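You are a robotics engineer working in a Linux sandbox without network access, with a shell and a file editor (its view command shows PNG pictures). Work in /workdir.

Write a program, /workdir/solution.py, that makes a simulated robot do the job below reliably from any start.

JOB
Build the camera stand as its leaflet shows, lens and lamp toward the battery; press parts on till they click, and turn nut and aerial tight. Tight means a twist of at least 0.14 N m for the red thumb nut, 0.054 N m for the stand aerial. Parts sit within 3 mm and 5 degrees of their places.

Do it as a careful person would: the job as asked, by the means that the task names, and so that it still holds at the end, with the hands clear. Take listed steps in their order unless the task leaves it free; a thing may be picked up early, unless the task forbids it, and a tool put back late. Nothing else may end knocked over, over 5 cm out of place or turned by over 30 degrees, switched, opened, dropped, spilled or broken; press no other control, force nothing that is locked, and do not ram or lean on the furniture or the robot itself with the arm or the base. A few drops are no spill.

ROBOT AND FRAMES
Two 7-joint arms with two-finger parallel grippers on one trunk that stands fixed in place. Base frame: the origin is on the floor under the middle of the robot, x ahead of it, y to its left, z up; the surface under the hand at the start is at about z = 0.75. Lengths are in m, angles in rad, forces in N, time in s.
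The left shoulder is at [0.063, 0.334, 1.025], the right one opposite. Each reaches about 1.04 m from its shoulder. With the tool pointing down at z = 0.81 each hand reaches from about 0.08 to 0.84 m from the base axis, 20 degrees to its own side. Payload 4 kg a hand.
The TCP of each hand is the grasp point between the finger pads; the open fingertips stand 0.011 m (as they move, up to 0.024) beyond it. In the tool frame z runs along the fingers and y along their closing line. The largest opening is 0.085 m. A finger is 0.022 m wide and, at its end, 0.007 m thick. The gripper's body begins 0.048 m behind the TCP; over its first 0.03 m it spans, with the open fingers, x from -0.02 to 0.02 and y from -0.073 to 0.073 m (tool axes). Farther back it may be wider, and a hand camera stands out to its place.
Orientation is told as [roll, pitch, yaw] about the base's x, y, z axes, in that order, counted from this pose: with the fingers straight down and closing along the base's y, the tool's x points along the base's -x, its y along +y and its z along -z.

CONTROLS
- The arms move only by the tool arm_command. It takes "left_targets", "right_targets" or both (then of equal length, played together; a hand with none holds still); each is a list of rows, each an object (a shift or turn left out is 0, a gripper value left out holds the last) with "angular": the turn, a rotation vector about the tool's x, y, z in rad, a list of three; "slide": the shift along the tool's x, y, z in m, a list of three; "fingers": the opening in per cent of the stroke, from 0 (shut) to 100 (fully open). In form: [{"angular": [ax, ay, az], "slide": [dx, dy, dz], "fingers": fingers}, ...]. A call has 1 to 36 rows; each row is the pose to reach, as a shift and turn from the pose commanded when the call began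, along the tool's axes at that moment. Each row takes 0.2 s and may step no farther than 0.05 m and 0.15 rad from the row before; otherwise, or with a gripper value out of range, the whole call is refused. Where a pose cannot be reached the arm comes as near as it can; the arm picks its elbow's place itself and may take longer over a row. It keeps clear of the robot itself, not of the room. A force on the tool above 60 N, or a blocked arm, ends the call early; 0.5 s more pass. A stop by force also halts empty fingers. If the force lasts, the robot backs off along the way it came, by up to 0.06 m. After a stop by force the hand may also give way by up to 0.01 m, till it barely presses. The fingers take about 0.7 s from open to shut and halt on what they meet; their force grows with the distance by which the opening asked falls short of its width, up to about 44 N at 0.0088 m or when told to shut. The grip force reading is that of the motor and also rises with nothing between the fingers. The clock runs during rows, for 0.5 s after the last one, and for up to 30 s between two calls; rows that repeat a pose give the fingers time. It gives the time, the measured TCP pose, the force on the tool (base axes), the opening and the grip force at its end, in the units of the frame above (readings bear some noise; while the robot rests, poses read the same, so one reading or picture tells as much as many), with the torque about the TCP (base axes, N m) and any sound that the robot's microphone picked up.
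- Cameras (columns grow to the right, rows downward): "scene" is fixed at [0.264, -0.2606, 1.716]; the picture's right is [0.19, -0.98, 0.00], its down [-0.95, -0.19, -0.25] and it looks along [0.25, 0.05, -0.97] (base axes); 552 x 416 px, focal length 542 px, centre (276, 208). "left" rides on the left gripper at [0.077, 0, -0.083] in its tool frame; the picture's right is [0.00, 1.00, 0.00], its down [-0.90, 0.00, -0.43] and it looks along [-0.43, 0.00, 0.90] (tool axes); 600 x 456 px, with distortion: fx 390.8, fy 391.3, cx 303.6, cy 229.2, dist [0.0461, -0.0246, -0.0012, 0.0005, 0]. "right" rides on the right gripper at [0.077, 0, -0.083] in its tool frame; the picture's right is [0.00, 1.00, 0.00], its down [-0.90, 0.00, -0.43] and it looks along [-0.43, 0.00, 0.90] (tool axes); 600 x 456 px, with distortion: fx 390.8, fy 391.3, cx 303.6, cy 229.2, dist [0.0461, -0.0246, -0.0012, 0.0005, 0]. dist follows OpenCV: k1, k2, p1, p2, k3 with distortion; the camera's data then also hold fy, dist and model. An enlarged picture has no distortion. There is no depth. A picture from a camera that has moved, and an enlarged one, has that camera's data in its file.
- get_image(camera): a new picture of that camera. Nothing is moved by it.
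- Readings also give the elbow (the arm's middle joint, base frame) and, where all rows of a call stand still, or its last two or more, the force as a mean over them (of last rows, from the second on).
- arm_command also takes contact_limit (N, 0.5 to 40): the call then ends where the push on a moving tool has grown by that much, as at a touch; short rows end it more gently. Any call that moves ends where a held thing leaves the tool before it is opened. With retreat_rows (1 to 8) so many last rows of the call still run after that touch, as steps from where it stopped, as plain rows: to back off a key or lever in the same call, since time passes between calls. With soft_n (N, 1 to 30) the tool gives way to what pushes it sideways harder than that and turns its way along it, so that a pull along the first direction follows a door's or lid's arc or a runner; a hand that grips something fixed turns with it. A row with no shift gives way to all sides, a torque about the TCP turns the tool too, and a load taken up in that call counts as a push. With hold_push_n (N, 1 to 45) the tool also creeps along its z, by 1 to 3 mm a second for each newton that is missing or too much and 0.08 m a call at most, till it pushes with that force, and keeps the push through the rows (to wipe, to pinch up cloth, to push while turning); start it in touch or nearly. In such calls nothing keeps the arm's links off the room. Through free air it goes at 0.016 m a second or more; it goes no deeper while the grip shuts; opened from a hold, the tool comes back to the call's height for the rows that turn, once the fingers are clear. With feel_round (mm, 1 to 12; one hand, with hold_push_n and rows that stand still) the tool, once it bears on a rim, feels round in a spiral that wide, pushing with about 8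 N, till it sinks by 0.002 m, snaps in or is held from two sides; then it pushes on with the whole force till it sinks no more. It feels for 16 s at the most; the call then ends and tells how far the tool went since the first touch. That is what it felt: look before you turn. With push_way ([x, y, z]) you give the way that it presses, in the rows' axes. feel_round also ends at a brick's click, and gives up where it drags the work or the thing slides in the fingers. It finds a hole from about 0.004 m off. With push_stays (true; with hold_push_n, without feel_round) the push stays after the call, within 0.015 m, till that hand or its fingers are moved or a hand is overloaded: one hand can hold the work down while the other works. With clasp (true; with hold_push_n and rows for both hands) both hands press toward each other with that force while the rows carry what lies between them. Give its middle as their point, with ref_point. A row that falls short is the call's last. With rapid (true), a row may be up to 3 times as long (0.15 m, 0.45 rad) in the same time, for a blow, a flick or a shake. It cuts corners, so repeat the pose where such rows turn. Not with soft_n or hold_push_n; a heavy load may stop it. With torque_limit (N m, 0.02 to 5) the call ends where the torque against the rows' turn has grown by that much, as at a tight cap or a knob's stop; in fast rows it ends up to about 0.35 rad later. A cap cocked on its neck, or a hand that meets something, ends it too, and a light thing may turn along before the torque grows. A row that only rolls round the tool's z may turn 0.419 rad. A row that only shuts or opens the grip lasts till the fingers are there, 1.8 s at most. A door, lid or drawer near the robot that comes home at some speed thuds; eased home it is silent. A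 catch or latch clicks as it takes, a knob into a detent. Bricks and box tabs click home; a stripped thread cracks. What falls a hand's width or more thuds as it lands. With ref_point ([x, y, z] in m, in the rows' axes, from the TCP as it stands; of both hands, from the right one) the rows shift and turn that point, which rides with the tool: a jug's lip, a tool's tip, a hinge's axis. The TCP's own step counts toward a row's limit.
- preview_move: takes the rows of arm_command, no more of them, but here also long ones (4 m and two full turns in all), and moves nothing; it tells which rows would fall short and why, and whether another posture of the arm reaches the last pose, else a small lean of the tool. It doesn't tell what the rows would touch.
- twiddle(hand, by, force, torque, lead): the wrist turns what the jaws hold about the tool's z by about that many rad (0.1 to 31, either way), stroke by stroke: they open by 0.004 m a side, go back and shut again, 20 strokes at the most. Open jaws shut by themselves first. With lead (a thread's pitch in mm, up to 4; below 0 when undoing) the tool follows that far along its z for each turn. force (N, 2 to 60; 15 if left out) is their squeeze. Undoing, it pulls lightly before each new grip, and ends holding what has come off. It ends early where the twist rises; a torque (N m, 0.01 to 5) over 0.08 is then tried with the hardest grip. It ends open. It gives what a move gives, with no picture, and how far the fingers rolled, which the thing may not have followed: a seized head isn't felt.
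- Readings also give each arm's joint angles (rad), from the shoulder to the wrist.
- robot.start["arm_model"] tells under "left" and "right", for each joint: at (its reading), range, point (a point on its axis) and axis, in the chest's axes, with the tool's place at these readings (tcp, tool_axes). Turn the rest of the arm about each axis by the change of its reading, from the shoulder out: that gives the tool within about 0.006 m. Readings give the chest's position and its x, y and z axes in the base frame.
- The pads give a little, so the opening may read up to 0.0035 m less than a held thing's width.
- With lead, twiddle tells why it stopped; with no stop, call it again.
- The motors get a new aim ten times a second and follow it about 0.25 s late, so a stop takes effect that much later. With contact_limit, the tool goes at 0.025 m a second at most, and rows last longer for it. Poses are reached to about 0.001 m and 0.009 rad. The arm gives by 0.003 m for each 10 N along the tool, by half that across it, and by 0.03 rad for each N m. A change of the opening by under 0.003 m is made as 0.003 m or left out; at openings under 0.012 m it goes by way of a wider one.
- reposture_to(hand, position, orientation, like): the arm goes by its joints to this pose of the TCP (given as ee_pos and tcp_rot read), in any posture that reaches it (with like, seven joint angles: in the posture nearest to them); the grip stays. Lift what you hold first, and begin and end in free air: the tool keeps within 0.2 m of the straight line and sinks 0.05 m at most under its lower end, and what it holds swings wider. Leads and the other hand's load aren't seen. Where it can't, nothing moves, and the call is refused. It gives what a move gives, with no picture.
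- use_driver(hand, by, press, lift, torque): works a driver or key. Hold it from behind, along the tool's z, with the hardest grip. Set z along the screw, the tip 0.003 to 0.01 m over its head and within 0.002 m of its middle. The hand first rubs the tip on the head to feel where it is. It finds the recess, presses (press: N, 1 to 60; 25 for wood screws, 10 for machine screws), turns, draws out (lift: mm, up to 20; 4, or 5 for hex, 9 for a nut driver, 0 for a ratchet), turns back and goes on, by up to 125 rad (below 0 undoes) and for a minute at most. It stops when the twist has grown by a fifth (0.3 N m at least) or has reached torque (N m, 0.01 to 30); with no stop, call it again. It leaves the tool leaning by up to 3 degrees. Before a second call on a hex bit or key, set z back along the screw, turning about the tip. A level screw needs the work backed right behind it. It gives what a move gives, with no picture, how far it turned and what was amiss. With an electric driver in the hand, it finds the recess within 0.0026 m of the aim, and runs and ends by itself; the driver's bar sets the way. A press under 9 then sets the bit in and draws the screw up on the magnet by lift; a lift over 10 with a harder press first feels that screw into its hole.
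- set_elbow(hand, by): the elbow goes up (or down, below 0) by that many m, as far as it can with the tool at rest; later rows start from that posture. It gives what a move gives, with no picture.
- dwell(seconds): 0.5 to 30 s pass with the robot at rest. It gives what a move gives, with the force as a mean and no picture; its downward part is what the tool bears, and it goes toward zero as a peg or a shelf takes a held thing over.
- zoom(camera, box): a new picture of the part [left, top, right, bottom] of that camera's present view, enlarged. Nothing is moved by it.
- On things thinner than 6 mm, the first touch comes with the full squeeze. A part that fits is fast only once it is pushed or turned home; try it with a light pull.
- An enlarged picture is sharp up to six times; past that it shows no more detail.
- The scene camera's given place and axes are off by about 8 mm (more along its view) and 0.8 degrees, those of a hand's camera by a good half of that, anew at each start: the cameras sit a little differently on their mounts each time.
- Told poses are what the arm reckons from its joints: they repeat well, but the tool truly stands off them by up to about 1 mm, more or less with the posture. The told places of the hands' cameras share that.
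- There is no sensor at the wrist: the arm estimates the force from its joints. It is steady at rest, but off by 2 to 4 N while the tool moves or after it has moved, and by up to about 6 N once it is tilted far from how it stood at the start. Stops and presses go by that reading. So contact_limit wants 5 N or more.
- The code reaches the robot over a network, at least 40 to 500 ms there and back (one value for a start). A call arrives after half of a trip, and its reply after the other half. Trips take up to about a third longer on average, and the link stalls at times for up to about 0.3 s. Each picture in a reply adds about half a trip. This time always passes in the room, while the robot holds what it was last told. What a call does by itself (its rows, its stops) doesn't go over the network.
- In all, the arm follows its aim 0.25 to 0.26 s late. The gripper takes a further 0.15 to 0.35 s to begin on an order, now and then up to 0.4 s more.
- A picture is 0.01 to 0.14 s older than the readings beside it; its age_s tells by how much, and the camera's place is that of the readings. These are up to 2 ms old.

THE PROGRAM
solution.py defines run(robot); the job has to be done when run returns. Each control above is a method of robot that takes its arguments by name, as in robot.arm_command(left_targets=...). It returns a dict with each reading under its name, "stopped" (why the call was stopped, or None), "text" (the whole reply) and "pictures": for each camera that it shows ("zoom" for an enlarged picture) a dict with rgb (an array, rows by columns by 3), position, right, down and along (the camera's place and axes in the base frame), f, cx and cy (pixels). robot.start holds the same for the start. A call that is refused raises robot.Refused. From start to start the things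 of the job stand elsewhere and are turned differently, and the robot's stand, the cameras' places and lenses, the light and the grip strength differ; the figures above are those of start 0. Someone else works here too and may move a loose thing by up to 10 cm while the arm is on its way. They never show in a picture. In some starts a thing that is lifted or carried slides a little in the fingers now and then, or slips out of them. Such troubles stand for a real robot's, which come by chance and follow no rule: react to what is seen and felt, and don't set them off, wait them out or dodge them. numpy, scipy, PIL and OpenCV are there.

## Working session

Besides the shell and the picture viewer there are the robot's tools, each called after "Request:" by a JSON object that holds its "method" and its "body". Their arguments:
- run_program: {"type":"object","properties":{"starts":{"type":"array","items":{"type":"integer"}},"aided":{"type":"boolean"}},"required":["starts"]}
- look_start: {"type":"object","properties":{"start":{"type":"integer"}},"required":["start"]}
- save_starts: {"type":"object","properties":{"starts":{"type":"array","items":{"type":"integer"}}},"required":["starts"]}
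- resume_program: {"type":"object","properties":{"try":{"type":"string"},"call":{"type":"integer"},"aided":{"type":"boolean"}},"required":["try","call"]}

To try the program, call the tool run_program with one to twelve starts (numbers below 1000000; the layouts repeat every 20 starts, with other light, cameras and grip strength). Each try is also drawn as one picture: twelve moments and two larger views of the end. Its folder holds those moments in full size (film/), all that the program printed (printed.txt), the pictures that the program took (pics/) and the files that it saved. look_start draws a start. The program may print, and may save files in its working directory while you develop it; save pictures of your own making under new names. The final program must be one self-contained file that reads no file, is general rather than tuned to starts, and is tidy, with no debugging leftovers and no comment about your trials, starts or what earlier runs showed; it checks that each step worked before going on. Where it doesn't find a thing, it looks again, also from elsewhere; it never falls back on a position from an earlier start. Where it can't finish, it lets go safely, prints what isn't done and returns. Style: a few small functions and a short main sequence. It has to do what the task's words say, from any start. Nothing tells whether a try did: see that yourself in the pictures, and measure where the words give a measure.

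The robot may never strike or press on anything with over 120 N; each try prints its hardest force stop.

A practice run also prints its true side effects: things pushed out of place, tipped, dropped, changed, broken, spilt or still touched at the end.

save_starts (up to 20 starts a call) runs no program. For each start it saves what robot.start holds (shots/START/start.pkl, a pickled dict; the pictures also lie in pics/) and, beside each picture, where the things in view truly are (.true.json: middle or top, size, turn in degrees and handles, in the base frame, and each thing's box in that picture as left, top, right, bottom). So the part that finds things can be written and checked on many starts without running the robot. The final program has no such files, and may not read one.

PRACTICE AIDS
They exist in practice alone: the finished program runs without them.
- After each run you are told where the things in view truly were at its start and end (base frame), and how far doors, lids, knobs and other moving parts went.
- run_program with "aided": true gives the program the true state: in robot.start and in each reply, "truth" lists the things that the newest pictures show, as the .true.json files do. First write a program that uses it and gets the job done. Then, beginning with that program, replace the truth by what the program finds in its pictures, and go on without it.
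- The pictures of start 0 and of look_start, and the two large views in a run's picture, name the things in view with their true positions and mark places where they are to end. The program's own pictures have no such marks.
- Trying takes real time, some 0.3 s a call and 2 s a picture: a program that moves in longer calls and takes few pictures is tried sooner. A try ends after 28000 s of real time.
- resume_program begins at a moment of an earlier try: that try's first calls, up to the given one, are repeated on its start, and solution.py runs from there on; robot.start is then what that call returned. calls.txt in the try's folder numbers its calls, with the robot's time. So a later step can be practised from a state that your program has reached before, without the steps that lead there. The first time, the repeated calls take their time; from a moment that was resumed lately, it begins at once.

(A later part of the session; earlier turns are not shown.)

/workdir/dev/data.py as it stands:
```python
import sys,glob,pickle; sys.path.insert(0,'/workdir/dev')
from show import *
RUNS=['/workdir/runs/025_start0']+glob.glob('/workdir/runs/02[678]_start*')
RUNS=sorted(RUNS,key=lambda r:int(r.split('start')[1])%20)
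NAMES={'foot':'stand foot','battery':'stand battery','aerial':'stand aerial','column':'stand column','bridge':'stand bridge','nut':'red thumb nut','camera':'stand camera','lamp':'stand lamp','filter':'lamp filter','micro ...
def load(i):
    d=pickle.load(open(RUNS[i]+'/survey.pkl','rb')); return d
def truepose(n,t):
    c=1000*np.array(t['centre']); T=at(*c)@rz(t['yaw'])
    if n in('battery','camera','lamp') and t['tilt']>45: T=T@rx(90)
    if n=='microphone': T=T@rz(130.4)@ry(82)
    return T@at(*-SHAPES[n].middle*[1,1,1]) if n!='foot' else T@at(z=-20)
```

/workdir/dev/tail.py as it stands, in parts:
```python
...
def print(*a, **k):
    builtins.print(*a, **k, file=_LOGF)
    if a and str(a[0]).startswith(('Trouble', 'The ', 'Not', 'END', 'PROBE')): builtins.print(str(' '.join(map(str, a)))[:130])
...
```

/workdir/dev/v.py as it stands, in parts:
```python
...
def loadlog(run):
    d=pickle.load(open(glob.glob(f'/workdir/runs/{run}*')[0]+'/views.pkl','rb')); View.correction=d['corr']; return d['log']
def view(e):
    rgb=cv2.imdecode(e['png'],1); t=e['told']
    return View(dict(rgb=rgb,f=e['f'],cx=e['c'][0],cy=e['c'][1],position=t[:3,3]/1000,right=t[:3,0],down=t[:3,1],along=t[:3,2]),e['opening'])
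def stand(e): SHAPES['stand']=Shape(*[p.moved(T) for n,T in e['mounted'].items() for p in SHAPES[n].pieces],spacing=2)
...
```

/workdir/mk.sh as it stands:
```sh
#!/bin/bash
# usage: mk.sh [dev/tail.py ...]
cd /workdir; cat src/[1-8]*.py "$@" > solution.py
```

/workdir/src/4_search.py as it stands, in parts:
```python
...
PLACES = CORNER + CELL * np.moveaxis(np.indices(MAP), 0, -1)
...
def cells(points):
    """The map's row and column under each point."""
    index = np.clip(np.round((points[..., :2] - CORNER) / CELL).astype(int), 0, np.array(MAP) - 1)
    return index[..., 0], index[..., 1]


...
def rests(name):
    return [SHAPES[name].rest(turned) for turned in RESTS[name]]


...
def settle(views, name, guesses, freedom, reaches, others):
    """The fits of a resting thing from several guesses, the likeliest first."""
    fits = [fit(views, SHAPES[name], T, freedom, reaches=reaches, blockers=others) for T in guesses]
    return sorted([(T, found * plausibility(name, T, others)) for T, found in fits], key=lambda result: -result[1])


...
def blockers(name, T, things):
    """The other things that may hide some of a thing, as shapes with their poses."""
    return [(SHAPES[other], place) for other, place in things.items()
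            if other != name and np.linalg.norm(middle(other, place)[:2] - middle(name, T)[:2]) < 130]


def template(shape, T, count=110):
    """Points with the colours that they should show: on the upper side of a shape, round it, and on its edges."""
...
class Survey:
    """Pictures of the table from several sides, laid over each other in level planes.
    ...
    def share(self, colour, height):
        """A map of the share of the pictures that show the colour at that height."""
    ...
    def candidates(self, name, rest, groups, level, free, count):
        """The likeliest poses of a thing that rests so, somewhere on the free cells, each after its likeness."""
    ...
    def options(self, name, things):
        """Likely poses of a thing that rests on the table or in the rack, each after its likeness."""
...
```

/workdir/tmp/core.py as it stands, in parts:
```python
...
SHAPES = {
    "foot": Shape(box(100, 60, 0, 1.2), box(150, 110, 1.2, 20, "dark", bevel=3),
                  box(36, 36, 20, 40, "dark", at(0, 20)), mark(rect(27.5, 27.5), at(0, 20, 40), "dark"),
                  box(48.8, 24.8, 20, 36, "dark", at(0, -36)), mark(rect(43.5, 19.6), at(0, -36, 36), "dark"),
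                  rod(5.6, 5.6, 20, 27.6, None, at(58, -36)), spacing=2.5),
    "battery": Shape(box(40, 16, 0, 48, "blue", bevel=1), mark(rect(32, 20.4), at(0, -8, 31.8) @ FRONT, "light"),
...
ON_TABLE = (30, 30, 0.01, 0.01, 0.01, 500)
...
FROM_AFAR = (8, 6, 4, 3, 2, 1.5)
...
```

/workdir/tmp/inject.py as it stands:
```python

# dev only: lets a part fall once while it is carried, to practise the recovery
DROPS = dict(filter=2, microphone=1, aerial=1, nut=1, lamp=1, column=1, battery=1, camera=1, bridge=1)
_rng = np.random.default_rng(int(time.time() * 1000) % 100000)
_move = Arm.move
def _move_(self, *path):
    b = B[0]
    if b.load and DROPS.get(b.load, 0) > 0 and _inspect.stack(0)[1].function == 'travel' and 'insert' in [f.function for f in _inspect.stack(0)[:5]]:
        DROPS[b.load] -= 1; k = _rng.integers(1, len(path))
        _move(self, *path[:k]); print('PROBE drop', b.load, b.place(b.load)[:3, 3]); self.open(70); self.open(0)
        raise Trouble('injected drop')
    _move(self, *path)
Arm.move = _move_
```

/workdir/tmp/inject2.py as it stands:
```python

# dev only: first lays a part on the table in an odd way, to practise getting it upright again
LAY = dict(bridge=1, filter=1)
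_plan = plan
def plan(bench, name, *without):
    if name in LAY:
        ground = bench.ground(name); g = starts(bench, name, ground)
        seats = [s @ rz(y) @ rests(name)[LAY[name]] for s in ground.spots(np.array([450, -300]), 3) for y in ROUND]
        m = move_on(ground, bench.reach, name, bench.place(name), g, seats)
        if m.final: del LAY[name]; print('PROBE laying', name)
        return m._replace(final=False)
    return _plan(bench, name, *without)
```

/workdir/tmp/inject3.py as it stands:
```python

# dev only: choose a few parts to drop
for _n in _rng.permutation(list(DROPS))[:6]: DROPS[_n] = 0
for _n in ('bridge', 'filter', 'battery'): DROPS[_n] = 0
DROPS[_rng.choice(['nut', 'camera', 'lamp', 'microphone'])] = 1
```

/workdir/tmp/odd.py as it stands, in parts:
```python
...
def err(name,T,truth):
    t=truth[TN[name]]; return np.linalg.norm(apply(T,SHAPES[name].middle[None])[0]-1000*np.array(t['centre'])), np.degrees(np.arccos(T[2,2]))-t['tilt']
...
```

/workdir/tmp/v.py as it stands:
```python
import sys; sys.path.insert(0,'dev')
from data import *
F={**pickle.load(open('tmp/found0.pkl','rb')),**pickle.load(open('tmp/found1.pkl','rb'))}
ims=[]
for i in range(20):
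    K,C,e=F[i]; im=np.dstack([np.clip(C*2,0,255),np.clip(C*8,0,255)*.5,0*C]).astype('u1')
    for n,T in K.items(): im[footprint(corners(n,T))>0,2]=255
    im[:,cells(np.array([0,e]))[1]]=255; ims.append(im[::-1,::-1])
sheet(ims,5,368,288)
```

```bash
cd /workdir && cat runs/055_start12/log.txt | grep -v TRUE | cut -c1-170
```

```text
-- mark 0 t752.5 real 0
== camera t752 move price 0.8 grip 42/60 *0 slant 0 0 [ 501.1 -222.2  865. ] -> [ 563.  -361.8  750. ]
   see#0 take/sight foot [-0.3 -0.4  0. ] [-0.  -0.  -0.1] 0.92 true-err [ 1.8 -0.4 -0. ] 
   see#1 take/sight camera [-1.   0.7 -0. ] [-0.  -0.  -1.5] 0.84 true-err [2.  0.5 1. ] 
   see#2 put_down/check_grip/check_grip camera [-0.5 -0.5 -1.2] [ 0.8 -0.1 -0. ] 0.73 true-err [ 1.8  0.6 -0.3] apart 0.9
   t784 put_down/feel  z 1.4 F [ 0.4 -4.3  2.3] w 42.4  row 10: touch commanded pose now lies on the row's line,  
-- mark 1 t787.6 real 59
== nut t787 move price 1.3 grip 26/44 *0 slant 0 0 [ 473.3 -272.8  865. ] -> [ 600. -260.  750.]
   see#3 take/sight foot [-0.2  0.1 -0. ] [ 0.  -0.   0.1] 0.92 true-err [ 2.1 -0.3 -0. ] 
   see#4 take/sight nut [0.1 0.  0. ] [-0.  -0.  -1.8] 0.85 true-err [ 1.5  0.3 -0. ] 
   t816 take/unscrew/twiddle {'torque': 0.7} [ 472.7 -273.4  893.1] F [ 0.4 -3.4  0.7] w 40.8 -3.142  
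   t837 take/unscrew/twiddle {'torque': 0.11} [ 473.  -272.4  893.9] F [ 0.1 -3.8  1.9] w 40.8 -3.142  
   t856 take/unscrew/twiddle {'torque': 0.11} [ 472.7 -273.2  894.5] F [-1.  -2.3  1.1] w 40.8 -3.142  
   t877 take/unscrew/twiddle {'torque': 0.11} [ 473.4 -272.   894.8] F [-0.5 -3.6  1.3] w 40.8 -3.142  
   t897 take/unscrew/twiddle {'torque': 0.11} [ 472.7 -273.3  895.4] F [ 0.7 -2.   1.1] w 40.8 -3.142  
   t917 take/unscrew/twiddle {'torque': 0.11} [ 473.1 -272.3  896.2] F [-1.1 -2.1  1.8] w 40.8 -3.142  
   t937 take/unscrew/twiddle {'torque': 0.11} [ 472.6 -272.9  896.4] F [-0.1 -2.8  0.3] w 40.8 -3.142  
   t957 take/unscrew/twiddle {'torque': 0.11} [ 473.3 -272.5  896.1] F [ 0.3 -2.1  1.2] w 40.8 -3.142  
   t977 take/unscrew/twiddle {'torque': 0.11} [ 472.8 -273.4  897.8] F [ 0.3 -3.2  1.3] w 40.8 -3.142  
   t997 take/unscrew/twiddle {'torque': 0.11} [ 473.  -272.7  897.5] F [ 0.4 -3.3  0.7] w 40.8 -3.142  
   t1017 take/unscrew/twiddle {'torque': 0.11} [ 472.7 -272.9  898.8] F [-0.1 -2.3 -0.5] w 40.8 -3.142  
   t1037 take/unscrew/twiddle {'torque': 0.11} [ 472.8 -272.7  898.9] F [ 0.3 -3.   0.9] w 40.8 -3.142  
   t1055 take/unscrew/twiddle {'torque': 0.11} [ 473.3 -272.3  903.6] F [ 0.9 -2.9 -0.2] w 26.8 -3.142 it has come off its thread and is still held 
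   see#5 put_down/check_grip/check_grip nut [-0.5  0.8  0.9] [-1.7  1.  -0. ] 1.0 true-err [ 1.8 -0.1  0.5] apart 1.0
   t1072 put_down/feel  z -0.4 F [-0.1 -3.6  2.6] w 26.8  row 11: touch commanded pose now lies on the row's line,  
-- mark 2 t1075.5 real 568
== bridge t1075 MOUNT price 3.0 grip 30/48 *0 slant 0 0 [ 473.  -273.2  855. ] -> [ 473.1 -273.1  855. ]
   see#6 take/sight foot [ 0.3  0.  -0. ] [0.  0.  0.1] 0.88 true-err [ 2.  -0.6 -0. ] 
   see#7 take/sight bridge [ 0.4 -0.2  0. ] [-0.   0.  -0.7] 0.84 true-err [ 1.2 -0.2 -0.7] 
   see#8 insert foot [-0.1  0.1  0. ] [ 0.  -0.  -0.2] 0.91 true-err [ 2.1 -0.5 -0. ] 
   see#9 insert column [0. 0. 0.] [ 0. -0. -0.] 0.0 true-err [ 1.1 -0.3 -0.5] 
   see#10 insert/check_grip/check_grip bridge [-0.  -0.3  0.4] [-0.   0.1  0. ] 0.91 true-err [ 0.7  0.  -0.2] apart 0.5
   t1111 insert/feel  [-0.8  0.1  0.1] F [-1.1 -2.8  2.5] w 29.9  row 18: touch commanded pose now lies on the row's line,  
-- mark 3 t1111.2 real 644
   see#11 fasten/sight foot [0.9 0.8 0. ] [ 0. -0. -0.] 0.84 true-err [ 2.3 -1.7 -0. ] 
   see#12 fasten/sight bridge [-0.5 -0.4 -0. ] [ 0.  0. -0.] 0.78 true-err [ 1.2 -0.8 -0.7] 
-- mark 4 t1118.6 real 655
== nut t1118 MOUNT price 1.3 grip 26/44 *0 slant 0 0 [ 600. -260.  750.] -> [ 473.3 -274.5  865. ]
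   see#13 take/sight nut [-0.5  1.4  0. ] [-0.   0.  -4.3] 1.0 true-err [ 1.5 -0.3  0. ] 
   see#14 insert foot [-1.1 -0.8 -0. ] [-0.  -0.   0.1] 0.88 true-err [ 2.1 -0.4 -0. ] 
   see#15 insert column [-1.6 -1.   0. ] [ 0.  -0.  -1.3] 0.95 true-err [ 1.1  1.7 -0.5] 
   see#16 insert/check_grip/check_grip nut [-0.5  0.4  1.1] [-1.1  0.7 -0. ] 1.0 true-err [ 1.9 -0.5  1.2] apart 1.0
   t1142 insert/feel  [-0.5  0.2 14.6] F [ 0.  -3.5  2.6] w 26.8  row 6: touch commanded pose now lies on the row's line, a 
   t1149 insert/push {'hold_push_n': 10, 'feel_round': 3} [1.7 0.9 5.8] F [ 1.2 -1.8  2.1] w 26.8  row 8: it sank and bears again, or is held from two sides 
-- mark 5 t1149.4 real 700
   t1215 fasten/screw/twiddle {'torque': 0.35} [1.4 0.8 2.1] F [-0.2 -3.6  0.6] w 40.3 15.184  
   t1276 fasten/screw/twiddle {'torque': 0.35} [ 1.4  1.5 -0.1] F [-0.1 -2.9  1. ] w 39.5 12.566  
   t1341 fasten/screw/twiddle {'torque': 0.35} [ 1.3 -0.6 -2.8] F [ 0.2 -3.8  1.3] w 38.0 10.332 the twist at the wrist rose to the torque asked for 
   t1353 fasten/screw/twiddle {'torque': 0.35} [ 1.2 -0.6 -2.8] F [-0.1 -2.9  0.3] w 38.0 0.035 the twist at the wrist rose to the torque asked for 
   see#17 fasten/sight foot [-0.1 -0.2 -0. ] [-0.  -0.  -1.6] 0.78 true-err [ 1.  -0.3 -0. ] 
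   see#18 fasten/sight nut [0.8 1.  0. ] [-0.   0.   1.4] 0.94 true-err [ 1.1  0.2 -0. ] 
-- mark 6 t1360.0 real 1114
== camera t1360 MOUNT price 0.8 grip 42/60 *0 slant 0 0 [ 563.  -361.8  750. ] -> [ 501.8 -222.7  865. ]
   see#19 take/sight camera [-0.6 -0.2 -0. ] [ 0.  -0.  -0.1] 0.95 true-err [ 1.2 -0.4 -0. ] 
   see#20 insert foot [-0.3 -0.2  0. ] [-0.  -0.  -0.2] 0.93 true-err [ 0.9  0.1 -0. ] 
   see#21 insert bridge [-0.3  0.5 -0. ] [0.  0.  1.3] 0.94 true-err [ 1.1  0.6 -0.7] 
   see#22 insert/check_grip/check_grip camera [-0.5 -0.4  0.3] [ 0.2 -0.1 -0. ] 0.86 true-err [ 1.   0.9 -0.5] apart 0.9
   t1384 insert/feel  [-0.3  0.5  1. ] F [-0.5 -2.4  1.8] w 42.1  row 10: touch commanded pose now lies on the row's line,  
-- mark 7 t1384.8 real 1163
   see#23 fasten/press/sight foot [0.5 0.1 0. ] [-0. -0.  0.] 0.93 true-err [ 0.7 -0.4 -0. ] 
   see#24 fasten/press/sight camera [-1.2 -0.3  0. ] [ 0.  -0.  -0.8] 0.92 true-err [ 1.3  0.8 -1. ] 
   t1395 fasten/press/feel  [ 502.1 -220.8  938.2] F [-0.1 -3.3  3.8] w 0.0  row 6: touch commanded pose now lies on the row's line, a 
   t1397 fasten/press/push_till_click/push {'hold_push_n': 10} [ 501.9 -221.1  937.7] F [ 1.1 -2.8 10.1] w 0.0   
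   t1400 fasten/press/push_till_click/push {'hold_push_n': 16} [ 501.7 -221.5  937.1] F [ 0.8 -3.2 15.6] w 0.0   
   t1402 fasten/press/push_till_click/push {'hold_push_n': 22} [ 502.1 -220.3  935.9] F [ 0.9 -3.2 22.6] w 0.0   snap
   t1405 fasten/press/push_till_click/push {'hold_push_n': 2} [ 501.8 -221.2  936.9] F [ 1.3 -5.3  1.4] w 0.0   
The camera stand is built.
END t 1414.2 elbow 339 calls 139 pics 25 real 1219
   foot [0. 0. 0.] -0.0   battery [0. 0. 0.] -0.0   aerial [ 0. -0.  0.] -0.0   column [-1.1 -1.4 -0. ] -0.0   bridge [-0.4 -0.4 -0. ] 1.3   nut [-0.3 -0.4  0. ] -0.0   c
```

```bash
cd /workdir && rm -rf src_old7 && cp -r src src_old7 && cat > tmp/inject4.py <<'E'

# dev only
LAY.pop('bridge')
if _rng.random() < 0.5: LAY.clear()
print('PROBE', [n for n in DROPS if DROPS[n]], LAY)
E
./mk.sh dev/tail.py tmp/inject.py tmp/inject3.py tmp/inject2.py tmp/inject4.py && python3 -c "import solution" && python3 tmp/plan.py "[10,11]"
```

```text
PROBE ['aerial', 'nut', 'column'] {'filter': 1}
10 |bat 14(0,0) 8(-35,55) 2 |aer 2 |col 1 |bri 10(-35,-35) 2 |nut 2 |cam 14(-35,55) 2 |lam 21(0,0)*6w52 8(-35,55) 1 |fil 2 |mic 17(47,-35)   33s
11 |bat 20(0,0)*6w48 9(-35,55) 1 |aer 1 |col 1 |bri 3 |nut 1 |cam 13(0,0) 7(-35,55) 1 |lam 7(55,-35) 2 |fil 2 |mic FAIL0 early 5   31s
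```

Request:
{"method": "run_program", "body": {"starts": [57,50,51,56], "aided": true}}

```text
start 57: the program ran to its end; ended at 2694 s after 850 calls; force stops 0; side effects: none; picture: runs/056_start57/film.png
truly, at the start (base frame, m): stand foot middle [0.478, -0.266, 0.77], turned -91.0 degrees; stand bridge middle [0.581, -0.317, 0.759], turned -87.0 degrees; lamp filter middle [0.615, -0.075, 0.781], turned 0.0 degrees; stand battery middle [0.687, -0.347, 0.758], turned -104.0 degrees; stand aerial middle [0.555, -0.075, 0.791], turned -90.0 degrees; stand column middle [0.588, -0.435, 0.805], turned -87.0 degrees; red thumb nut middle [0.641, -0.219, 0.757], turned 64.0 degrees; stand camera middle [0.379, -0.032, 0.768], turned -20.0 degrees; stand lamp middle [0.696, -0.126, 0.766], turned 71.0 degrees; plug-in microphone middle [0.587, -0.144, 0.758], turned -48.0 degrees; thumb nut middle [0.46, 0.05, 0.757], turned -90.0 degrees; contact board middle [0.605, 0.05, 0.754], turned 0.0 degrees; battery cell middle [0.69, 0.119, 0.786], turned -90.0 degrees; battery cell middle [0.69, 0.152, 0.786], turned -90.0 degrees; pack base middle [0.565, 0.2, 0.8], turned -90.0 degrees; battery cell middle [0.69, 0.184, 0.786], turned -90.0 degrees
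truly, at the end (base frame, m): stand foot middle [0.478, -0.266, 0.77], turned -93.0 degrees; stand bridge middle [0.498, -0.268, 0.865], turned -92.0 degrees; lamp filter middle [0.615, -0.075, 0.781], turned 0.0 degrees; stand battery middle [0.442, -0.265, 0.794], turned -93.0 degrees; stand aerial middle [0.439, -0.323, 0.808], turned -157.0 degrees; stand column middle [0.498, -0.267, 0.825], turned -92.0 degrees; red thumb nut middle [0.498, -0.267, 0.872], turned 64.0 degrees; stand camera middle [0.733, -0.27, 0.773], turned 120.0 degrees; stand lamp middle [0.696, -0.126, 0.766], turned 71.0 degrees; plug-in microphone middle [0.587, -0.144, 0.758], turned -48.0 degrees; cell spacer middle [0.605, 0.35, 0.755], turned 0.0 degrees; pack cover middle [0.48, 0.2, 0.754], turned -90.0 degrees; pack base middle [0.565, 0.2, 0.8], turned -90.0 degrees
PROBE ['lamp', 'column', 'camera'] {}
PROBE drop column [ 588.  -435.   809.7]
Trouble: injected drop.
Trouble: the arm was stopped (stopped in row 4 (right hand): the held thing left the tool; the commanded pose is now the measured 
Trouble: the camera is not to be seen.
Trouble: the camera is not to be seen.
Trouble: the camera is not to be seen.
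Trouble: the camera is not to be seen.
Trouble: the camera is not to be seen.
Trouble: the camera is not to be seen.
Trouble: the camera is not to be seen.
Trouble: the camera is not to be seen.
Trouble: the camera is not to be seen.
Trouble: the camera is not to be seen.
Trouble: the camera is not to be seen.
Trouble: the camera is not to be seen.
Trouble: the camera is not to be seen.
Trouble: the camera is not to be seen.
Trouble: the camera is not to be seen.
Trouble: the camera is not to be seen.
Trouble: the camera is not to be seen.
Trouble: the camera is not to be seen.
Trouble: the camera is not to be seen.
Trouble: the camera is not to be seen.
Trouble: the camera is not to be seen.
Trouble: the camera is not to be seen.
Trouble: the camera is not to be seen.
Trouble: the camera is not to be seen.
Trouble: the camera is not to be seen.
Trouble: the camera is not to be seen.
Trouble: the camera is not to be seen.
Trouble: the camera is not to be seen.
Not done: camera, lamp, filter, microphone.
END t 2694.2 elbow 220 calls 504 pics 402 real 5603

start 50: the program ran to its end; ended at 2509 s after 782 calls; force stops 0; side effects: none; picture: runs/056_start50/film.png
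truly, at the start (base frame, m): stand foot middle [0.53, -0.294, 0.77], turned -87.0 degrees; stand bridge middle [0.634, -0.285, 0.759], turned 100.0 degrees; lamp filter middle [0.615, -0.075, 0.781], turned 0.0 degrees; stand battery middle [0.493, -0.146, 0.758], turned -92.0 degrees; stand aerial middle [0.555, -0.075, 0.791], turned -90.0 degrees; stand column middle [0.609, -0.411, 0.805], turned -122.0 degrees; red thumb nut middle [0.49, -0.421, 0.757], turned 53.0 degrees; stand camera middle [0.369, -0.001, 0.768], turned -94.0 degrees; stand lamp middle [0.694, -0.452, 0.766], turned -25.0 degrees; plug-in microphone middle [0.703, -0.249, 0.758], turned -17.0 degrees; thumb nut middle [0.46, 0.05, 0.757], turned -90.0 degrees; contact board middle [0.605, 0.05, 0.754], turned 0.0 degrees; pack cover middle [0.48, 0.2, 0.754], turned -90.0 degrees; pack base middle [0.565, 0.2, 0.8], turned -90.0 degrees; battery cell middle [0.69, 0.12, 0.786], turned -90.0 degrees; battery cell middle [0.69, 0.152, 0.786], turned -90.0 degrees
truly, at the end (base frame, m): stand foot middle [0.53, -0.294, 0.77], turned -86.0 degrees; stand bridge middle [0.55, -0.293, 0.865], turned -86.0 degrees; lamp filter middle [0.54, -0.352, 0.904], turned -87.0 degrees; stand battery middle [0.494, -0.296, 0.794], turned 94.0 degrees; stand aerial middle [0.498, -0.354, 0.808], turned -40.0 degrees; stand column middle [0.55, -0.293, 0.825], turned -87.0 degrees; red thumb nut middle [0.55, -0.293, 0.872], turned 69.0 degrees; stand camera middle [0.543, -0.236, 0.889], turned -86.0 degrees; stand lamp middle [0.55, -0.351, 0.891], turned -87.0 degrees; plug-in microphone middle [0.546, -0.235, 0.929], turned -77.0 degrees; cell spacer middle [0.605, 0.35, 0.755], turned 0.0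 degrees; pack cover middle [0.48, 0.2, 0.754], turned -90.0 degrees; pack base middle [0.565, 0.2, 0.8], turned -90.0 degrees
PROBE ['aerial', 'nut'] {}
Trouble: the arm was stopped (stopped in row 10 (right hand): the held thing left the tool; the commanded pose is now the measured
Trouble: the arm was stopped (stopped in row 15 (right hand): the held thing left the tool; the commanded pose is now the measured
Trouble: the arm was stopped (stopped in row 12 (right hand): the held thing left the tool; the commanded pose is now the measured
Trouble: the arm was stopped (stopped in row 6 (right hand): the held thing left the tool; the commanded pose is now the measured 
PROBE drop aerial [ 531.3 -187.3  809.9]
Trouble: injected drop.
PROBE drop nut [ 550.  -293.   918.6]
Trouble: injected drop.
The camera does not click on this shoe, so the bridge has to be turned round.
The camera stand is built.
END t 2508.7 elbow 205 calls 587 pics 203 real 4450

start 51: the program ran to its end; ended at 1930 s after 754 calls; force stops 0; side effects: none; picture: runs/056_start51/film.png
truly, at the start (base frame, m): stand foot middle [0.638, -0.3, 0.77], turned 7.0 degrees; stand bridge middle [0.402, -0.28, 0.759], turned -89.0 degrees; lamp filter middle [0.615, -0.075, 0.781], turned 0.0 degrees; stand battery middle [0.703, -0.42, 0.758], turned -158.0 degrees; stand aerial middle [0.555, -0.075, 0.791], turned -90.0 degrees; stand column middle [0.618, -0.436, 0.805], turned -88.0 degrees; red thumb nut middle [0.687, -0.149, 0.757], turned 65.0 degrees; stand camera middle [0.5, -0.158, 0.768], turned 128.0 degrees; stand lamp middle [0.451, -0.465, 0.766], turned 171.0 degrees; plug-in microphone middle [0.649, -0.212, 0.759], turned 154.0 degrees; thumb nut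 middle [0.46, 0.05, 0.757], turned -90.0 degrees; pack cover middle [0.48, 0.2, 0.754], turned -90.0 degrees; contact board middle [0.605, 0.05, 0.754], turned 0.0 degrees; pack base middle [0.565, 0.2, 0.8], turned -90.0 degrees; battery cell middle [0.69, 0.119, 0.786], turned -90.0 degrees; battery cell middle [0.69, 0.152, 0.786], turned -90.0 degrees
truly, at the end (base frame, m): stand foot middle [0.638, -0.299, 0.77], turned 7.0 degrees; stand bridge middle [0.636, -0.279, 0.865], turned 7.0 degrees; lamp filter middle [0.695, -0.287, 0.904], turned -173.0 degrees; stand battery middle [0.643, -0.335, 0.794], turned 7.0 degrees; stand aerial middle [0.7, -0.328, 0.808], turned -95.0 degrees; stand column middle [0.636, -0.28, 0.825], turned 97.0 degrees; red thumb nut middle [0.636, -0.28, 0.872], turned 76.0 degrees; stand camera middle [0.579, -0.29, 0.889], turned 7.0 degrees; stand lamp middle [0.694, -0.277, 0.891], turned 7.0 degrees; plug-in microphone middle [0.578, -0.287, 0.929], turned -104.0 degrees; cell spacer middle [0.605, 0.35, 0.755], turned 0.0 degrees; pack cover middle [0.48, 0.2, 0.754], turned -90.0 degrees; pack base middle [0.565, 0.2, 0.8], turned -90.0 degrees
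PROBE ['nut', 'lamp', 'column'] {'filter': 1}
PROBE drop column [ 635.1 -278.8  847.8]
Trouble: injected drop.
PROBE drop nut [ 664.3 -203.6  916.2]
Trouble: injected drop.
PROBE drop lamp [ 638.8 -293.2  950.7]
Trouble: injected drop.
Trouble: the lamp is not to be seen.
Trouble: the lamp is not to be seen.
PROBE laying filter
Trouble: the fingers missed the filter.
Trouble: the fingers missed the filter.
Trouble: the fingers missed the filter.
The camera stand is built.
END t 1930.4 elbow 216 calls 551 pics 214 real 3283

start 56: the program ran to its end; ended at 1231 s after 454 calls; force stops 0; side effects: none; picture: runs/056_start56/film.png
truly, at the start (base frame, m): stand foot middle [0.391, -0.453, 0.77], turned 161.0 degrees; stand bridge middle [0.347, -0.143, 0.759], turned -73.0 degrees; lamp filter middle [0.615, -0.075, 0.781], turned 0.0 degrees; stand battery middle [0.527, -0.312, 0.758], turned -178.0 degrees; stand aerial middle [0.555, -0.075, 0.791], turned -90.0 degrees; stand column middle [0.705, -0.41, 0.805], turned -73.0 degrees; red thumb nut middle [0.543, -0.145, 0.757], turned 151.0 degrees; stand camera middle [0.622, -0.161, 0.768], turned -12.0 degrees; stand lamp middle [0.501, -0.219, 0.766], turned -88.0 degrees; plug-in microphone middle [0.423, -0.166, 0.758], turned -67.0 degrees; thumb nut middle [0.46, 0.05, 0.757], turned -90.0 degrees; contact board middle [0.605, 0.05, 0.754], turned 0.0 degrees; battery cell middle [0.69, 0.119, 0.786], turned -90.0 degrees; battery cell middle [0.69, 0.152, 0.786], turned -90.0 degrees; pack base middle [0.565, 0.2, 0.8], turned -90.0 degrees; battery cell middle [0.69, 0.184, 0.786], turned -90.0 degrees
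truly, at the end (base frame, m): stand foot middle [0.391, -0.453, 0.77], turned 161.0 degrees; stand bridge middle [0.384, -0.472, 0.865], turned 161.0 degrees; lamp filter middle [0.334, -0.439, 0.904], turned 161.0 degrees; stand battery middle [0.402, -0.419, 0.794], turned 161.0 degrees; stand aerial middle [0.347, -0.4, 0.808], turned -100.0 degrees; stand column middle [0.384, -0.472, 0.825], turned 161.0 degrees; red thumb nut middle [0.384, -0.472, 0.872], turned 155.0 degrees; stand camera middle [0.44, -0.488, 0.889], turned 161.0 degrees; stand lamp middle [0.331, -0.449, 0.891], turned 161.0 degrees; plug-in microphone middle [0.439, -0.491, 0.929], turned 110.0 degrees; cell spacer middle [0.605, 0.35, 0.755], turned 0.0 degrees; pack cover middle [0.48, 0.2, 0.754], turned -90.0 degrees; pack base middle [0.565, 0.2, 0.8], turned -90.0 degrees
PROBE ['nut', 'camera'] {}
PROBE drop nut [ 542.9 -144.7  823.7]
Trouble: injected drop.
PROBE drop camera [ 559.5 -400.4  812.9]
Trouble: injected drop.
Trouble: the camera is not where it was.
The camera stand is built.
END t 1231.1 elbow 195 calls 330 pics 126 real 1977
```

```bash
cd /workdir; grep -n -B12 -A14 -m1 "left the tool" runs/056_start57/log.txt | cut -c1-200
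```

```text
96-== camera t742 move price 14.1 grip 42/60 *0 slant 0 0 [386.8  -9.6 772. ] -> [ 620. -216.  772.]
97-   see#61 take/sight camera [-0.3  0.   0. ] [-0.   0.1 -0. ] 0.93 true-err [-0.5 -0.2  0.5] 
98-   see#62 put_down/check_grip/check_grip camera [-0.3 -0.4 -0.6] [-0.6  0.   0. ] 0.96 true-err [-0.1  1.2 -0. ] apart 0.8
99-   t774 put_down/feel  z -0.0 F [-0.9  2.3  0.2] w 42.1  row 10: touch commanded pose now lies on the row's line,  
100--- mark 16 t777.5 real 1189
101-== camera t777 move price 7.2 grip 42/60 *0 slant -35 55 [ 620. -216.  772.] -> [ 620.  -316.5  750. ]
102-   see#63 take/sight camera [0.1 0.  0.6] [0.  0.3 0. ] 0.94 true-err [ 0.3  0.4 -0.5] 
103-   see#64 put_down/check_grip/check_grip camera [0.1 0.3 0.3] [-0.1 -0.1 -0. ] 0.94 true-err [ 0.1 -0.   0.7] apart 0.3
104-   t809 put_down/feel  z 0.5 F [-5.3  2.6  2.3] w 42.1  row 10: touch commanded pose now lies on the row's line,  
105--- mark 17 t811.9 real 1238
106-== camera t811 MOUNT price 1.4 grip 42/60 *0 slant 0 0 [ 620.  -316.5  750. ] -> [ 499.9 -210.   865. ]
107-   see#65 take/sight camera [-0.4  0.7  0. ] [-0.  -0.   0.3] 0.97 true-err [-0.4  0.7  0. ] 
108:   t830 travel/move  z 85.2 F [-1.8  0.7  0.7] w 31.2  row 4: the held thing left the tool; the commanded pose i 
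109-   t832 travel/move  z 85.1 F [-1.8  0.7  0.8] w 0.0   
110-   !travel insert [ 500.6 -210.   944.1] [159.8  86.4] q [-1.4  7.5 -3.4 13.5  2.5 10.8 12.3] model [ 2.8  4.4 -0.  16.3  0.  10.7 -3.3]
111-Trouble: the arm was stopped (stopped in row 4 (right hand): the held thing left the tool; the commanded pose is now the measured one).
112--- mark 18 t832.0 real 1261
113-   see#66 take_stock/survey/check_seat/seated camera [-2.8  0.4 -3.2] [-3.2 -2.1  3.4] 0.27 true-err [-234.9   66.5  108.3] 
114-   see#67 take_stock/survey/check_seat/seated lamp [ 0.4  3.8 -6.2] [3.3 0.1 0.5] 0.26 true-err [-203.6 -200.1  118.3] 
115-  survey t876 # [68] wall -690.0 missing ['camera'] moved {} off {'microphone': 3}
116--- mark 19 t876.5 real 1391
117-Trouble: the camera is not to be seen.
118--- mark 20 t876.5 real 1391
119-   see#78 take_stock/survey/check_seat/seated camera [-2.3  0.5 -3.2] [-1.9 -2.2  2.1] 0.29 true-err [-235.5   66.1  108.3] 
120-   see#79 take_stock/survey/check_seat/seated lamp [ 1.5  4.2 -2.8] [ 6.8 -2.3  0.5] 0.26 true-err [-204.7 -200.   121.3] 
121-  survey t941 # [80] wall -690.0 missing ['camera'] moved {} off {'microphone': 3}
122--- mark 21 t941.4 real 1524
```

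```bash
cd /workdir && python3 dev/v.py 056_start57 "[69,71,72,75,77,73]" 2 600; cat tmp/odd2.py; cat dev/v.py
```

```text
from odd import *
for run in sys.argv[1:]:
    L,S,things,truth=case(run); old=pickle.load(open(f'/workdir/tmp/odd_{run}.pkl','rb')); known=dict(things); out={}
    for name in CASES[run]:
        good=[r for r in old[name][1] if err(name,r[3],truth)[0]<4 and abs(err(name,r[3],truth)[1])<6]
        if good: known[name]=max(good,key=lambda r:r[0])[3]
    for name in CASES[run]:
        if os.environ.get('ONLY') and name not in os.environ['ONLY']: continue
        others={n:T for n,T in known.items() if n!=name}; t0=time.time()
        T=S.find(name,others,None,(),1000*np.array(truth[TN[name]]["centre"][:2])+[50,-60]); line=f'{run} {name} tilt {truth[TN[name]]["tilt"]} t{time.time()-t0:.0f} '
        if T is None: print(line,'NONE',flush=True); continue
        T=turned_like(name,T,T); line+=str(np.array(err(name,T,truth))); close=[view(e) for e in L if e['tag']=='close '+name]
        if close:
            T,f,c=attitude(close,name,T,ANYHOW,blockers(name,T,others)); T=turned_like(name,T,T); line+=f' close {len(close)} {np.array(err(name,T,truth))} {f:.2f} {c}'
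        out[name]=(T,others); print(line,flush=True)
    if not os.environ.get('ONLY'): pickle.dump(out,open(f'/workdir/tmp/odd2_{run}.pkl','wb'))
import sys; sys.path.insert(0,'/workdir/dev')
from show import *
import glob
def loadlog(run):
    d=pickle.load(open(glob.glob(f'/workdir/runs/{run}*')[0]+'/views.pkl','rb')); View.correction=d['corr']; return d['log']
def view(e):
    rgb=cv2.imdecode(e['png'],1); t=e['told']
    return View(dict(rgb=rgb,f=e['f'],cx=e['c'][0],cy=e['c'][1],position=t[:3,3]/1000,right=t[:3,0],down=t[:3,1],along=t[:3,2]),e['opening'])
def stand(e): SHAPES['stand']=Shape(*[p.moved(T) for n,T in e['mounted'].items() for p in SHAPES[n].pieces],spacing=2)
if __name__=='__main__':
    L=loadlog(sys.argv[1]); idx=list(eval(sys.argv[2])); cols=int(sys.argv[3]) if len(sys.argv)>3 else 3; w=int(sys.argv[4]) if len(sys.argv)>4 else 500
    ims=[]
    for i in idx:
        e=L[i]; stand(e); ims.append(overlay(cv2.imdecode(e['png'],1),e['f'],e['c'],e['told']@View.correction,e['items']))
    sheet(ims,cols,w,int(w*.76),labels=[f"{i} {L[i]['tag'].split('/')[-1]} {L[i]['items'][0][0] if L[i]['items'] else ''}" for i in idx])
```

View /workdir/tmp/a.png

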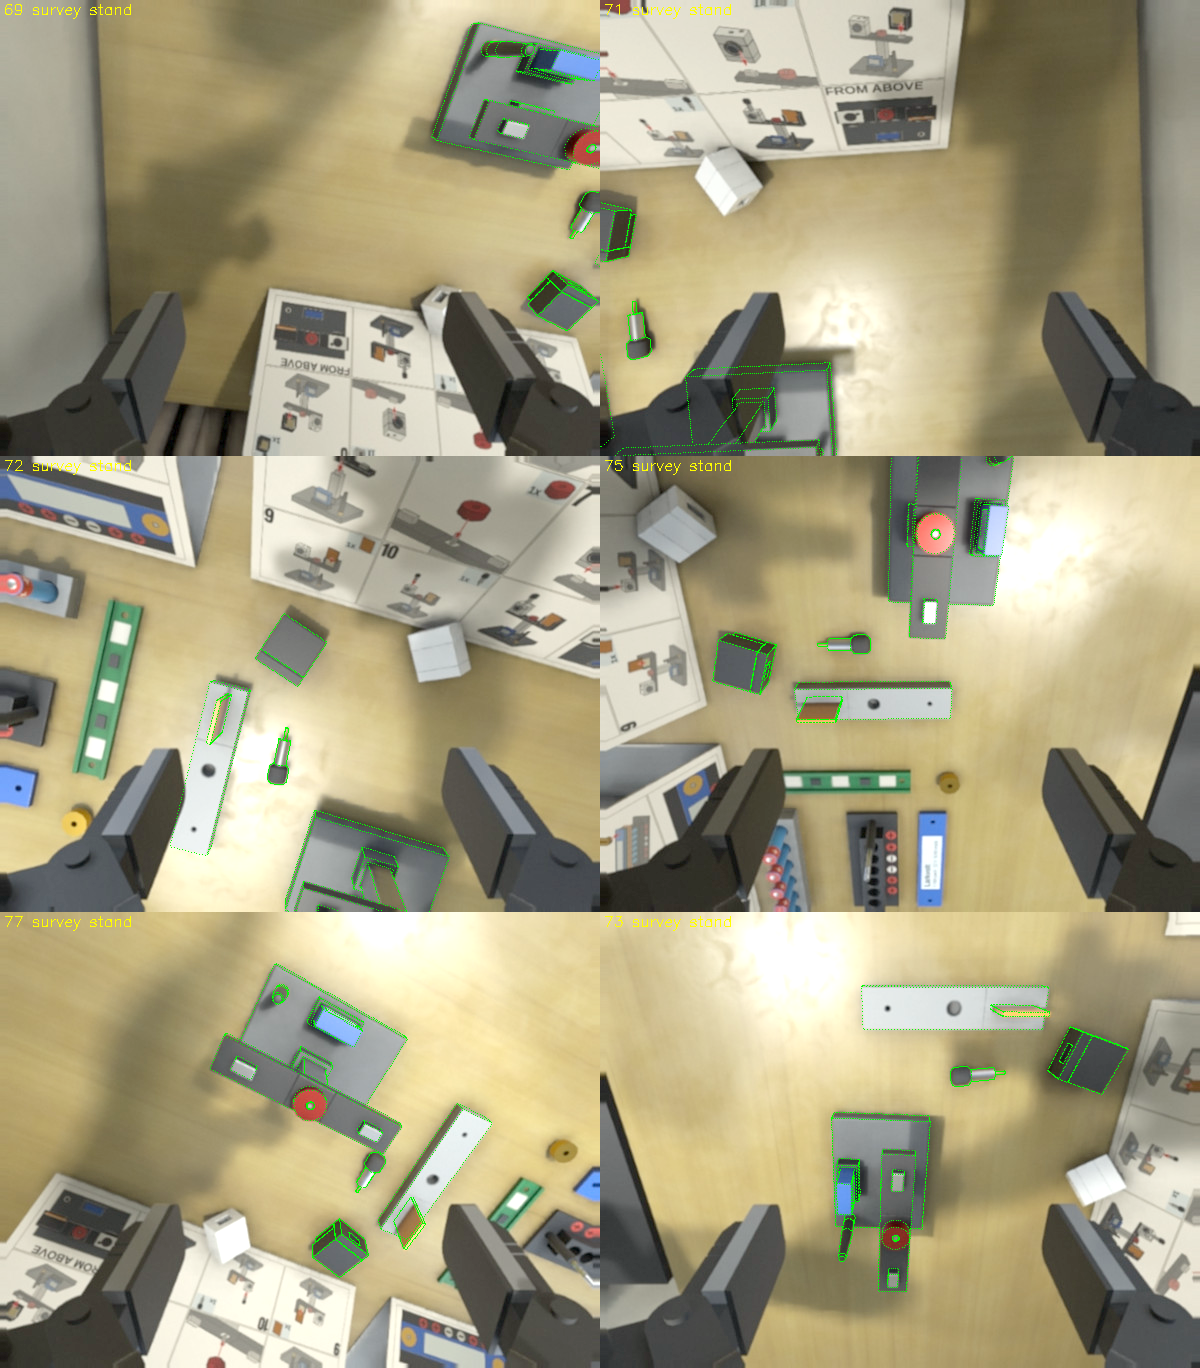

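```bash
cd /workdir && cat tmp/odd.py; grep "TRUE camera" runs/056_start57/log.txt; grep -n -A14 "PROBE drop lamp" runs/056_start51/log.txt | cut -c1-190;  grep -n -A48 "PROBE laying" runs/056_start51/log.txt | cut -c1-190
```

```text
import sys; sys.path.insert(0,'/workdir/dev')
from v import *
import time
np.set_printoptions(precision=2,suppress=True,linewidth=200)
TN = {'foot':'stand foot','stand':'stand foot','battery':'stand battery','aerial':'stand aerial','column':'stand column','bridge':'stand bridge','nut':'red thumb nut','camera':'stand camera','lamp':'stand lamp','filter':'lamp filter','microphone':'plug-in microphone'}
CASES={'043_start0':['bridge','camera','lamp','microphone','aerial','filter','battery'],'043_start2':['column','camera','lamp','microphone','bridge','aerial','filter'],
 '043_start9':['column','camera','nut','filter','microphone','bridge','lamp'],'043_start12':['nut','aerial','camera','bridge','lamp','battery','column'],'042_start15':['column'],'042_start13':['camera']}
def case(run):
    L=loadlog(run); w=[e for e in L if e['tag']=='wide'] or L[155:165] if run!='042_start13' else L[63:73]
    e=w[-1]; stand(e); things={n:T for n,T in e['things'].items() if n not in CASES[run]}
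    S=Survey([view(x) for x in w]); S.area=cv2.dilate(np.uint8([x for x in L if 'clutter' in x][0]['clutter']>0),disc(15))==0
    return L,S,things,e['truth']
def err(name,T,truth):
    t=truth[TN[name]]; return np.linalg.norm(apply(T,SHAPES[name].middle[None])[0]-1000*np.array(t['centre'])), np.degrees(np.arccos(T[2,2]))-t['tilt']
if __name__=='__main__':
  for run in sys.argv[1:]:
    L,S,things,truth=case(run); out={}; old=pickle.load(open(f'/workdir/tmp/odd_{run}.pkl','rb'))
    for name in CASES[run]:
        if os.environ.get('ONLY') and name not in os.environ['ONLY']:
            things[name]=max(old[name][1],key=lambda r:r[0])[3]; out[name]=old[name]; continue
        t0=time.time(); opts=S.odd_options(name,things,S.area); t1=time.time(); res=[]
        for lk,T in opts:
            T2,f=fit(S.views,SHAPES[name],T,ANYHOW,reaches=FROM_AFAR,blockers=blockers(name,T,things))
            res.append((f*np.sqrt(lk),f,lk,T2,T))
        out[name]=(dict(things),res); order=sorted(range(len(res)),key=lambda i:-res[i][0]); good=[i for i in order if err(name,res[i][3],truth)[0]<4 and abs(err(name,res[i][3],truth)[1])<6]
        b=res[order[0]] if res else None
        print(run,name,'t %.0f+%.0f'%(t1-t0,time.time()-t1),'best',b and (np.array(b[:3]),np.array(err(name,b[3],truth))),'| good',len(good),good and (order.index(good[0]),good[0],np.array(res[good[0]][:3])),flush=True)
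        if good: things[name]=res[good[0]][3]
    pickle.dump(out,open(f'/workdir/tmp/odd_{run}.pkl','wb'))
TRUE camera [  48.6  238.4 -116. ] -147.0 90
150:PROBE drop lamp [ 638.8 -293.2  950.7]
151-   t1096 travel/open  z 200.5 F [-0.4  1.8 -0.2] w 70.0   thud
152-   !travel insert [ 693.7 -271.1  950.5] [74.4 37.7] q [-0.1  7.1 -1.6 10.   1.1 14.5  9.2] model [-0.1  9.  -3.2  7.9  2.5 14.8 14.9]
153-Trouble: injected drop.
154--- mark 24 t1098.2 real 1686
155-   see#95 take_stock/survey/check_seat/seated lamp [-2.3  1.8  1. ] [ 1.6  1.4 -0.3] 0.37 true-err [-69.6 240.1 115.7] 
156-   see#96 take_stock/survey/check_seat/seated microphone [-1.9  1.2  1.2] [0.7 0.1 0.1] 0.26 true-err [ -21.8 -103.2  171.5] 
157-  survey t1141 # [97] wall -690.0 missing ['lamp'] moved {} off {'microphone': 4}
158--- mark 25 t1141.2 real 1856
159-Trouble: the lamp is not to be seen.
160--- mark 26 t1141.2 real 1856
161-   see#107 take_stock/survey/check_seat/seated lamp [-2.8  1.5 -0.5] [ 0.2  4.5 -0.4] 0.31 true-err [-68.8 240.7 114.2] 
162-   see#108 take_stock/survey/check_seat/seated microphone [ 0.6  0.5 -2. ] [-1.6 -0.3  0.1] 0.29 true-err [ -19.5 -102.1  168.2] 
163-  survey t1207 # [109] wall -690.0 missing ['lamp'] moved {} off {'microphone': 4}
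164--- mark 27 t1207.4 real 2035
199:PROBE laying filter
200-== filter t1442 move price 16.6 grip 42/60 *0 slant 55 -35 [ 500. -180.  750.] -> [ 440.  -273.1  752.1]
201-   see#143 take/sight filter [-0.4 -0.1 -0. ] [ 0.  -0.   0.4] 1.0 true-err [ 0.6  0.9 -0.2] 
202-Trouble: the fingers missed the filter.
203--- mark 34 t1460.2 real 2541
204-   !travel take_stock/survey/look_from [ 336.3 -471.7 1080. ] [2.1 0.6] q [  6.5  -0.4  11.   17.6   0.4  14.  -27. ] model [ 10.2   1.7  16.8  17.5  -1.7  14.1 -24.5]
205-   see#144 take_stock/survey/check_seat/seated filter [ 1.4 -1.4 -6.4] [-0.7  1.1  1. ] 0.61 true-err [198.8 -77.  145. ] 
206-   see#145 take_stock/survey/check_seat/seated microphone [ 0.9 -1.1  1.7] [-0.  -1.6 -0.6] 0.18 true-err [ -20.  -105.   171.9] 
207-  survey t1501 # [146] wall -690.0 missing [] moved {'filter': array([ 2.2, 90. ])} off {'microphone': 4}
208--- mark 35 t1501.2 real 2618
209-   inspect#156 filter 1 [0.98, 0.98, 0.97, 0.97] [1.6 0.1] up [ 0.  1. -0.]
210-   inspect#157 filter 2 [0.86, 0.86, 0.86, 0.86] [1.4 0.1] up [ 0.  1. -0.]
211-   inspect#158 filter 3 [0.81, 0.81, 0.81, 0.81] [1.3 0.1] up [0. 1. 0.]
212-== filter t1539 move price 20.7 grip 42/60 *0 slant 0 0 [ 500.  -180.5  752.1] -> [ 453.4 -303.3  752.1]
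213-   see#159 take/sight filter [-0.8  0.  -0. ] [-0.  0. -0.] 1.0 true-err [0.4 0.7 0.1] 
214-   see#160 put_down/check_grip/check_grip filter [-0.3  0.1  0.4] [-0.2  0.  -0. ] 0.99 true-err [1.2 0.5 0.2] apart 0.6
215-   t1568 put_down/feel  z -0.1 F [0.1 2.4 1. ] w 42.0  row 10: touch commanded pose now lies on the row's line,  
216--- mark 36 t1570.9 real 2730
217-== filter t1570 move price 13.4 grip 42/60 *0 slant 55 -35 [ 453.4 -303.3  752.1] -> [ 440. -280.  750.]
218-   see#161 take/sight filter [ 0.7 -0.   2.6] [-0.  -0.6  0. ] 1.0 true-err [-0.7  2.   0.1] 
219-Trouble: the fingers missed the filter.
220--- mark 37 t1587.9 real 2753
221-   see#162 take_stock/survey/check_seat/seated filter [ 0.8 -3.1 -4.9] [-2.2  0.8  0.4] 0.54 true-err [258.2  -6.1 146.5] 
222-   see#163 take_stock/survey/check_seat/seated microphone [ 0.6 -1.3 -2.2] [ 0.9 -0.  -0. ] 0.29 true-err [ -19.4 -105.7  168. ] 
223-  survey t1629 # [164] wall -690.0 missing [] moved {} off {'microphone': 4}
224--- mark 38 t1629.1 real 2833
225-   inspect#174 filter 1 [1.0, 1.0, 1.0, 1.0] [1.2 0.3] up [-0.  1. -0.]
226-   inspect#175 filter 2 [0.97, 0.97, 0.97, 0.97] [1.  0.1] up [-0.  1. -0.]
227-   inspect#176 filter 3 [0.91, 0.91, 0.9, 0.9] [0.9 0.3] up [-0.  1. -0.]
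228-== filter t1666 move price 15.8 grip 42/60 *0 slant -35 55 [ 425.7 -255.3  752.1] -> [ 440. -280.  750.]
229-   see#177 take/sight filter [-0.1  0.   1. ] [-0.  -0.1  0. ] 0.83 true-err [0.3 0.4 0.1] 
230-Trouble: the fingers missed the filter.
231--- mark 39 t1690.9 real 2903
232-   see#178 take_stock/survey/check_seat/seated filter [ 1.2 -0.8 -5.6] [-0.2  0.6  0.3] 0.5 true-err [259.3  -5.9 145.8] 
233-   see#179 take_stock/survey/check_seat/seated microphone [ 2.1  0.2 -2.5] [-1.8 -0.6 -0.2] 0.22 true-err [ -18.7 -102.8  167.7] 
234-  survey t1732 # [180] wall -690.0 missing [] moved {} off {'microphone': 4}
235--- mark 40 t1732.6 real 2985
236-   inspect#190 filter 1 [0.94, 0.94, 0.94, 0.94] [1.3 0.5] up [-0.  1. -0.]
237-   inspect#191 filter 2 [0.96, 0.96, 0.95, 0.95] [0.9 0. ] up [-0.  1.  0.]
238-   inspect#192 filter 3 [0.87, 0.87, 0.87, 0.87] [ 52.9 179.9] up [ 0.  1. -0.]
239-== filter t1770 move price 21.0 grip 42/60 *7 slant -35 55 [ 425.  -255.   752.1] -> [ 440. -280.  750.]
240-   see#193 take/sight filter [0.4 0.  0.8] [ 0.  -0.1  0. ] 1.0 true-err [1.  0.2 0.1] 
241-   see#194 put_down/check_grip/check_grip filter [ 0.2  0.  -0.3] [ 0. -0.  0.] 1.0 true-err [ 0.5  1.  -0.4] apart 0.2
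242-   t1801 put_down/feel  z -0.2 F [1.6 3.6 2.6] w 42.0  row 10: touch commanded pose now lies on the row's line,  
243--- mark 41 t1803.8 real 3073
244-== filter t1803 MOUNT price 2.3 grip 42/60 *0 slant 0 0 [ 440. -280.  750.] -> [ 695.7 -284.4  876.6]
245-   see#195 take/sight filter [0.5 0.7 0. ] [-0.   0.   0.4] 0.87 true-err [ 0.5  0.7 -0.1] 
246-   see#196 insert foot [0.2 0.2 0. ] [ 0.   0.  -0.2] 0.83 true-err [0.3 0.7 0. ] 
247-   see#197 insert lamp [-1.1 -0.9 -0. ] [ 0.  -0.   0.4] 0.9 true-err [ 0.7  0.8 -0.2] 
```

```bash
cd /workdir && cat > tmp/t.py <<'E'
from odd import *
L=loadlog('056_start57'); sv=[i for i,e in enumerate(L) if e['tag']=='survey']; S0=Survey([view(L[i]) for i in sv[:10]])
w=L[68:78]; e=w[-1]; stand(e); S=Survey([view(x) for x in w],(),S0.beyond); things=e['things']; truth=e['truth']
c=1000*np.array(truth['stand camera']['centre']); print(truth['stand camera'], S.top[cells(c)])
im=np.dstack([S.top*120,S.covered*120,S.share('white',42)*255]).astype('u1')[200:300,180:300]; r,k=cells(c); im[r-200,k-180]=255,0,0
Image.fromarray(im[::-1,::-1]).resize((720,600),0).save('/workdir/tmp/a.png')
for rest in rests('camera'):
    g=template(SHAPES['camera'],rest)
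    print([(round(float(l),2),T[:2,3]) for l,T in S.candidates('camera',rest,g[:2],0,np.linalg.norm(PLACES-c[:2],axis=-1)<12,1)],set(x[1] for x in g[0]))
for lk,T in S.options('camera',things)[:8]:
    T2,f=settle(S.views,'camera',[T],ON_TABLE,FROM_AFAR,blockers('camera',T,things))[0]; print(round(lk,2),round(f,2),np.array(err('camera',T2,truth)))
E
cd tmp && python3 t.py
```

```text
{'name': 'stand camera', 'centre': [0.733, -0.27, 0.773], 'size': [0.042, 0.037, 0.048], 'yaw': 120.0, 'tilt': 90, 'foot_top_z': [0.745, 0.8]} True
[(0.33, array([ 710.76, -248.16]))] {'white', 'dark'}
[(0.29, array([ 721.51, -262.3 ]))] {'white', 'dark'}
[(0.15, array([ 759.54, -270.51]))] {'white', 'dark'}
[(0.31, array([ 712.47, -279.03]))] {'white', 'dark'}
[(0.32, array([ 735.16, -236.99]))] {'white', 'dark'}
[(0.16, array([ 736.57, -283.13]))] {'white', 'dark'}
0.34 0.21 [12.74  0.  ]
0.32 0.19 [6.54 0.  ]
0.32 0.16 [ 7.89 -0.  ]
0.31 0.2 [ 4.52 -0.  ]
0.26 0.24 [470.95  -0.  ]
0.25 0.31 [471.89   0.  ]
0.23 0.2 [471.54   0.  ]
0.22 0.09 [234.3   0. ]
```

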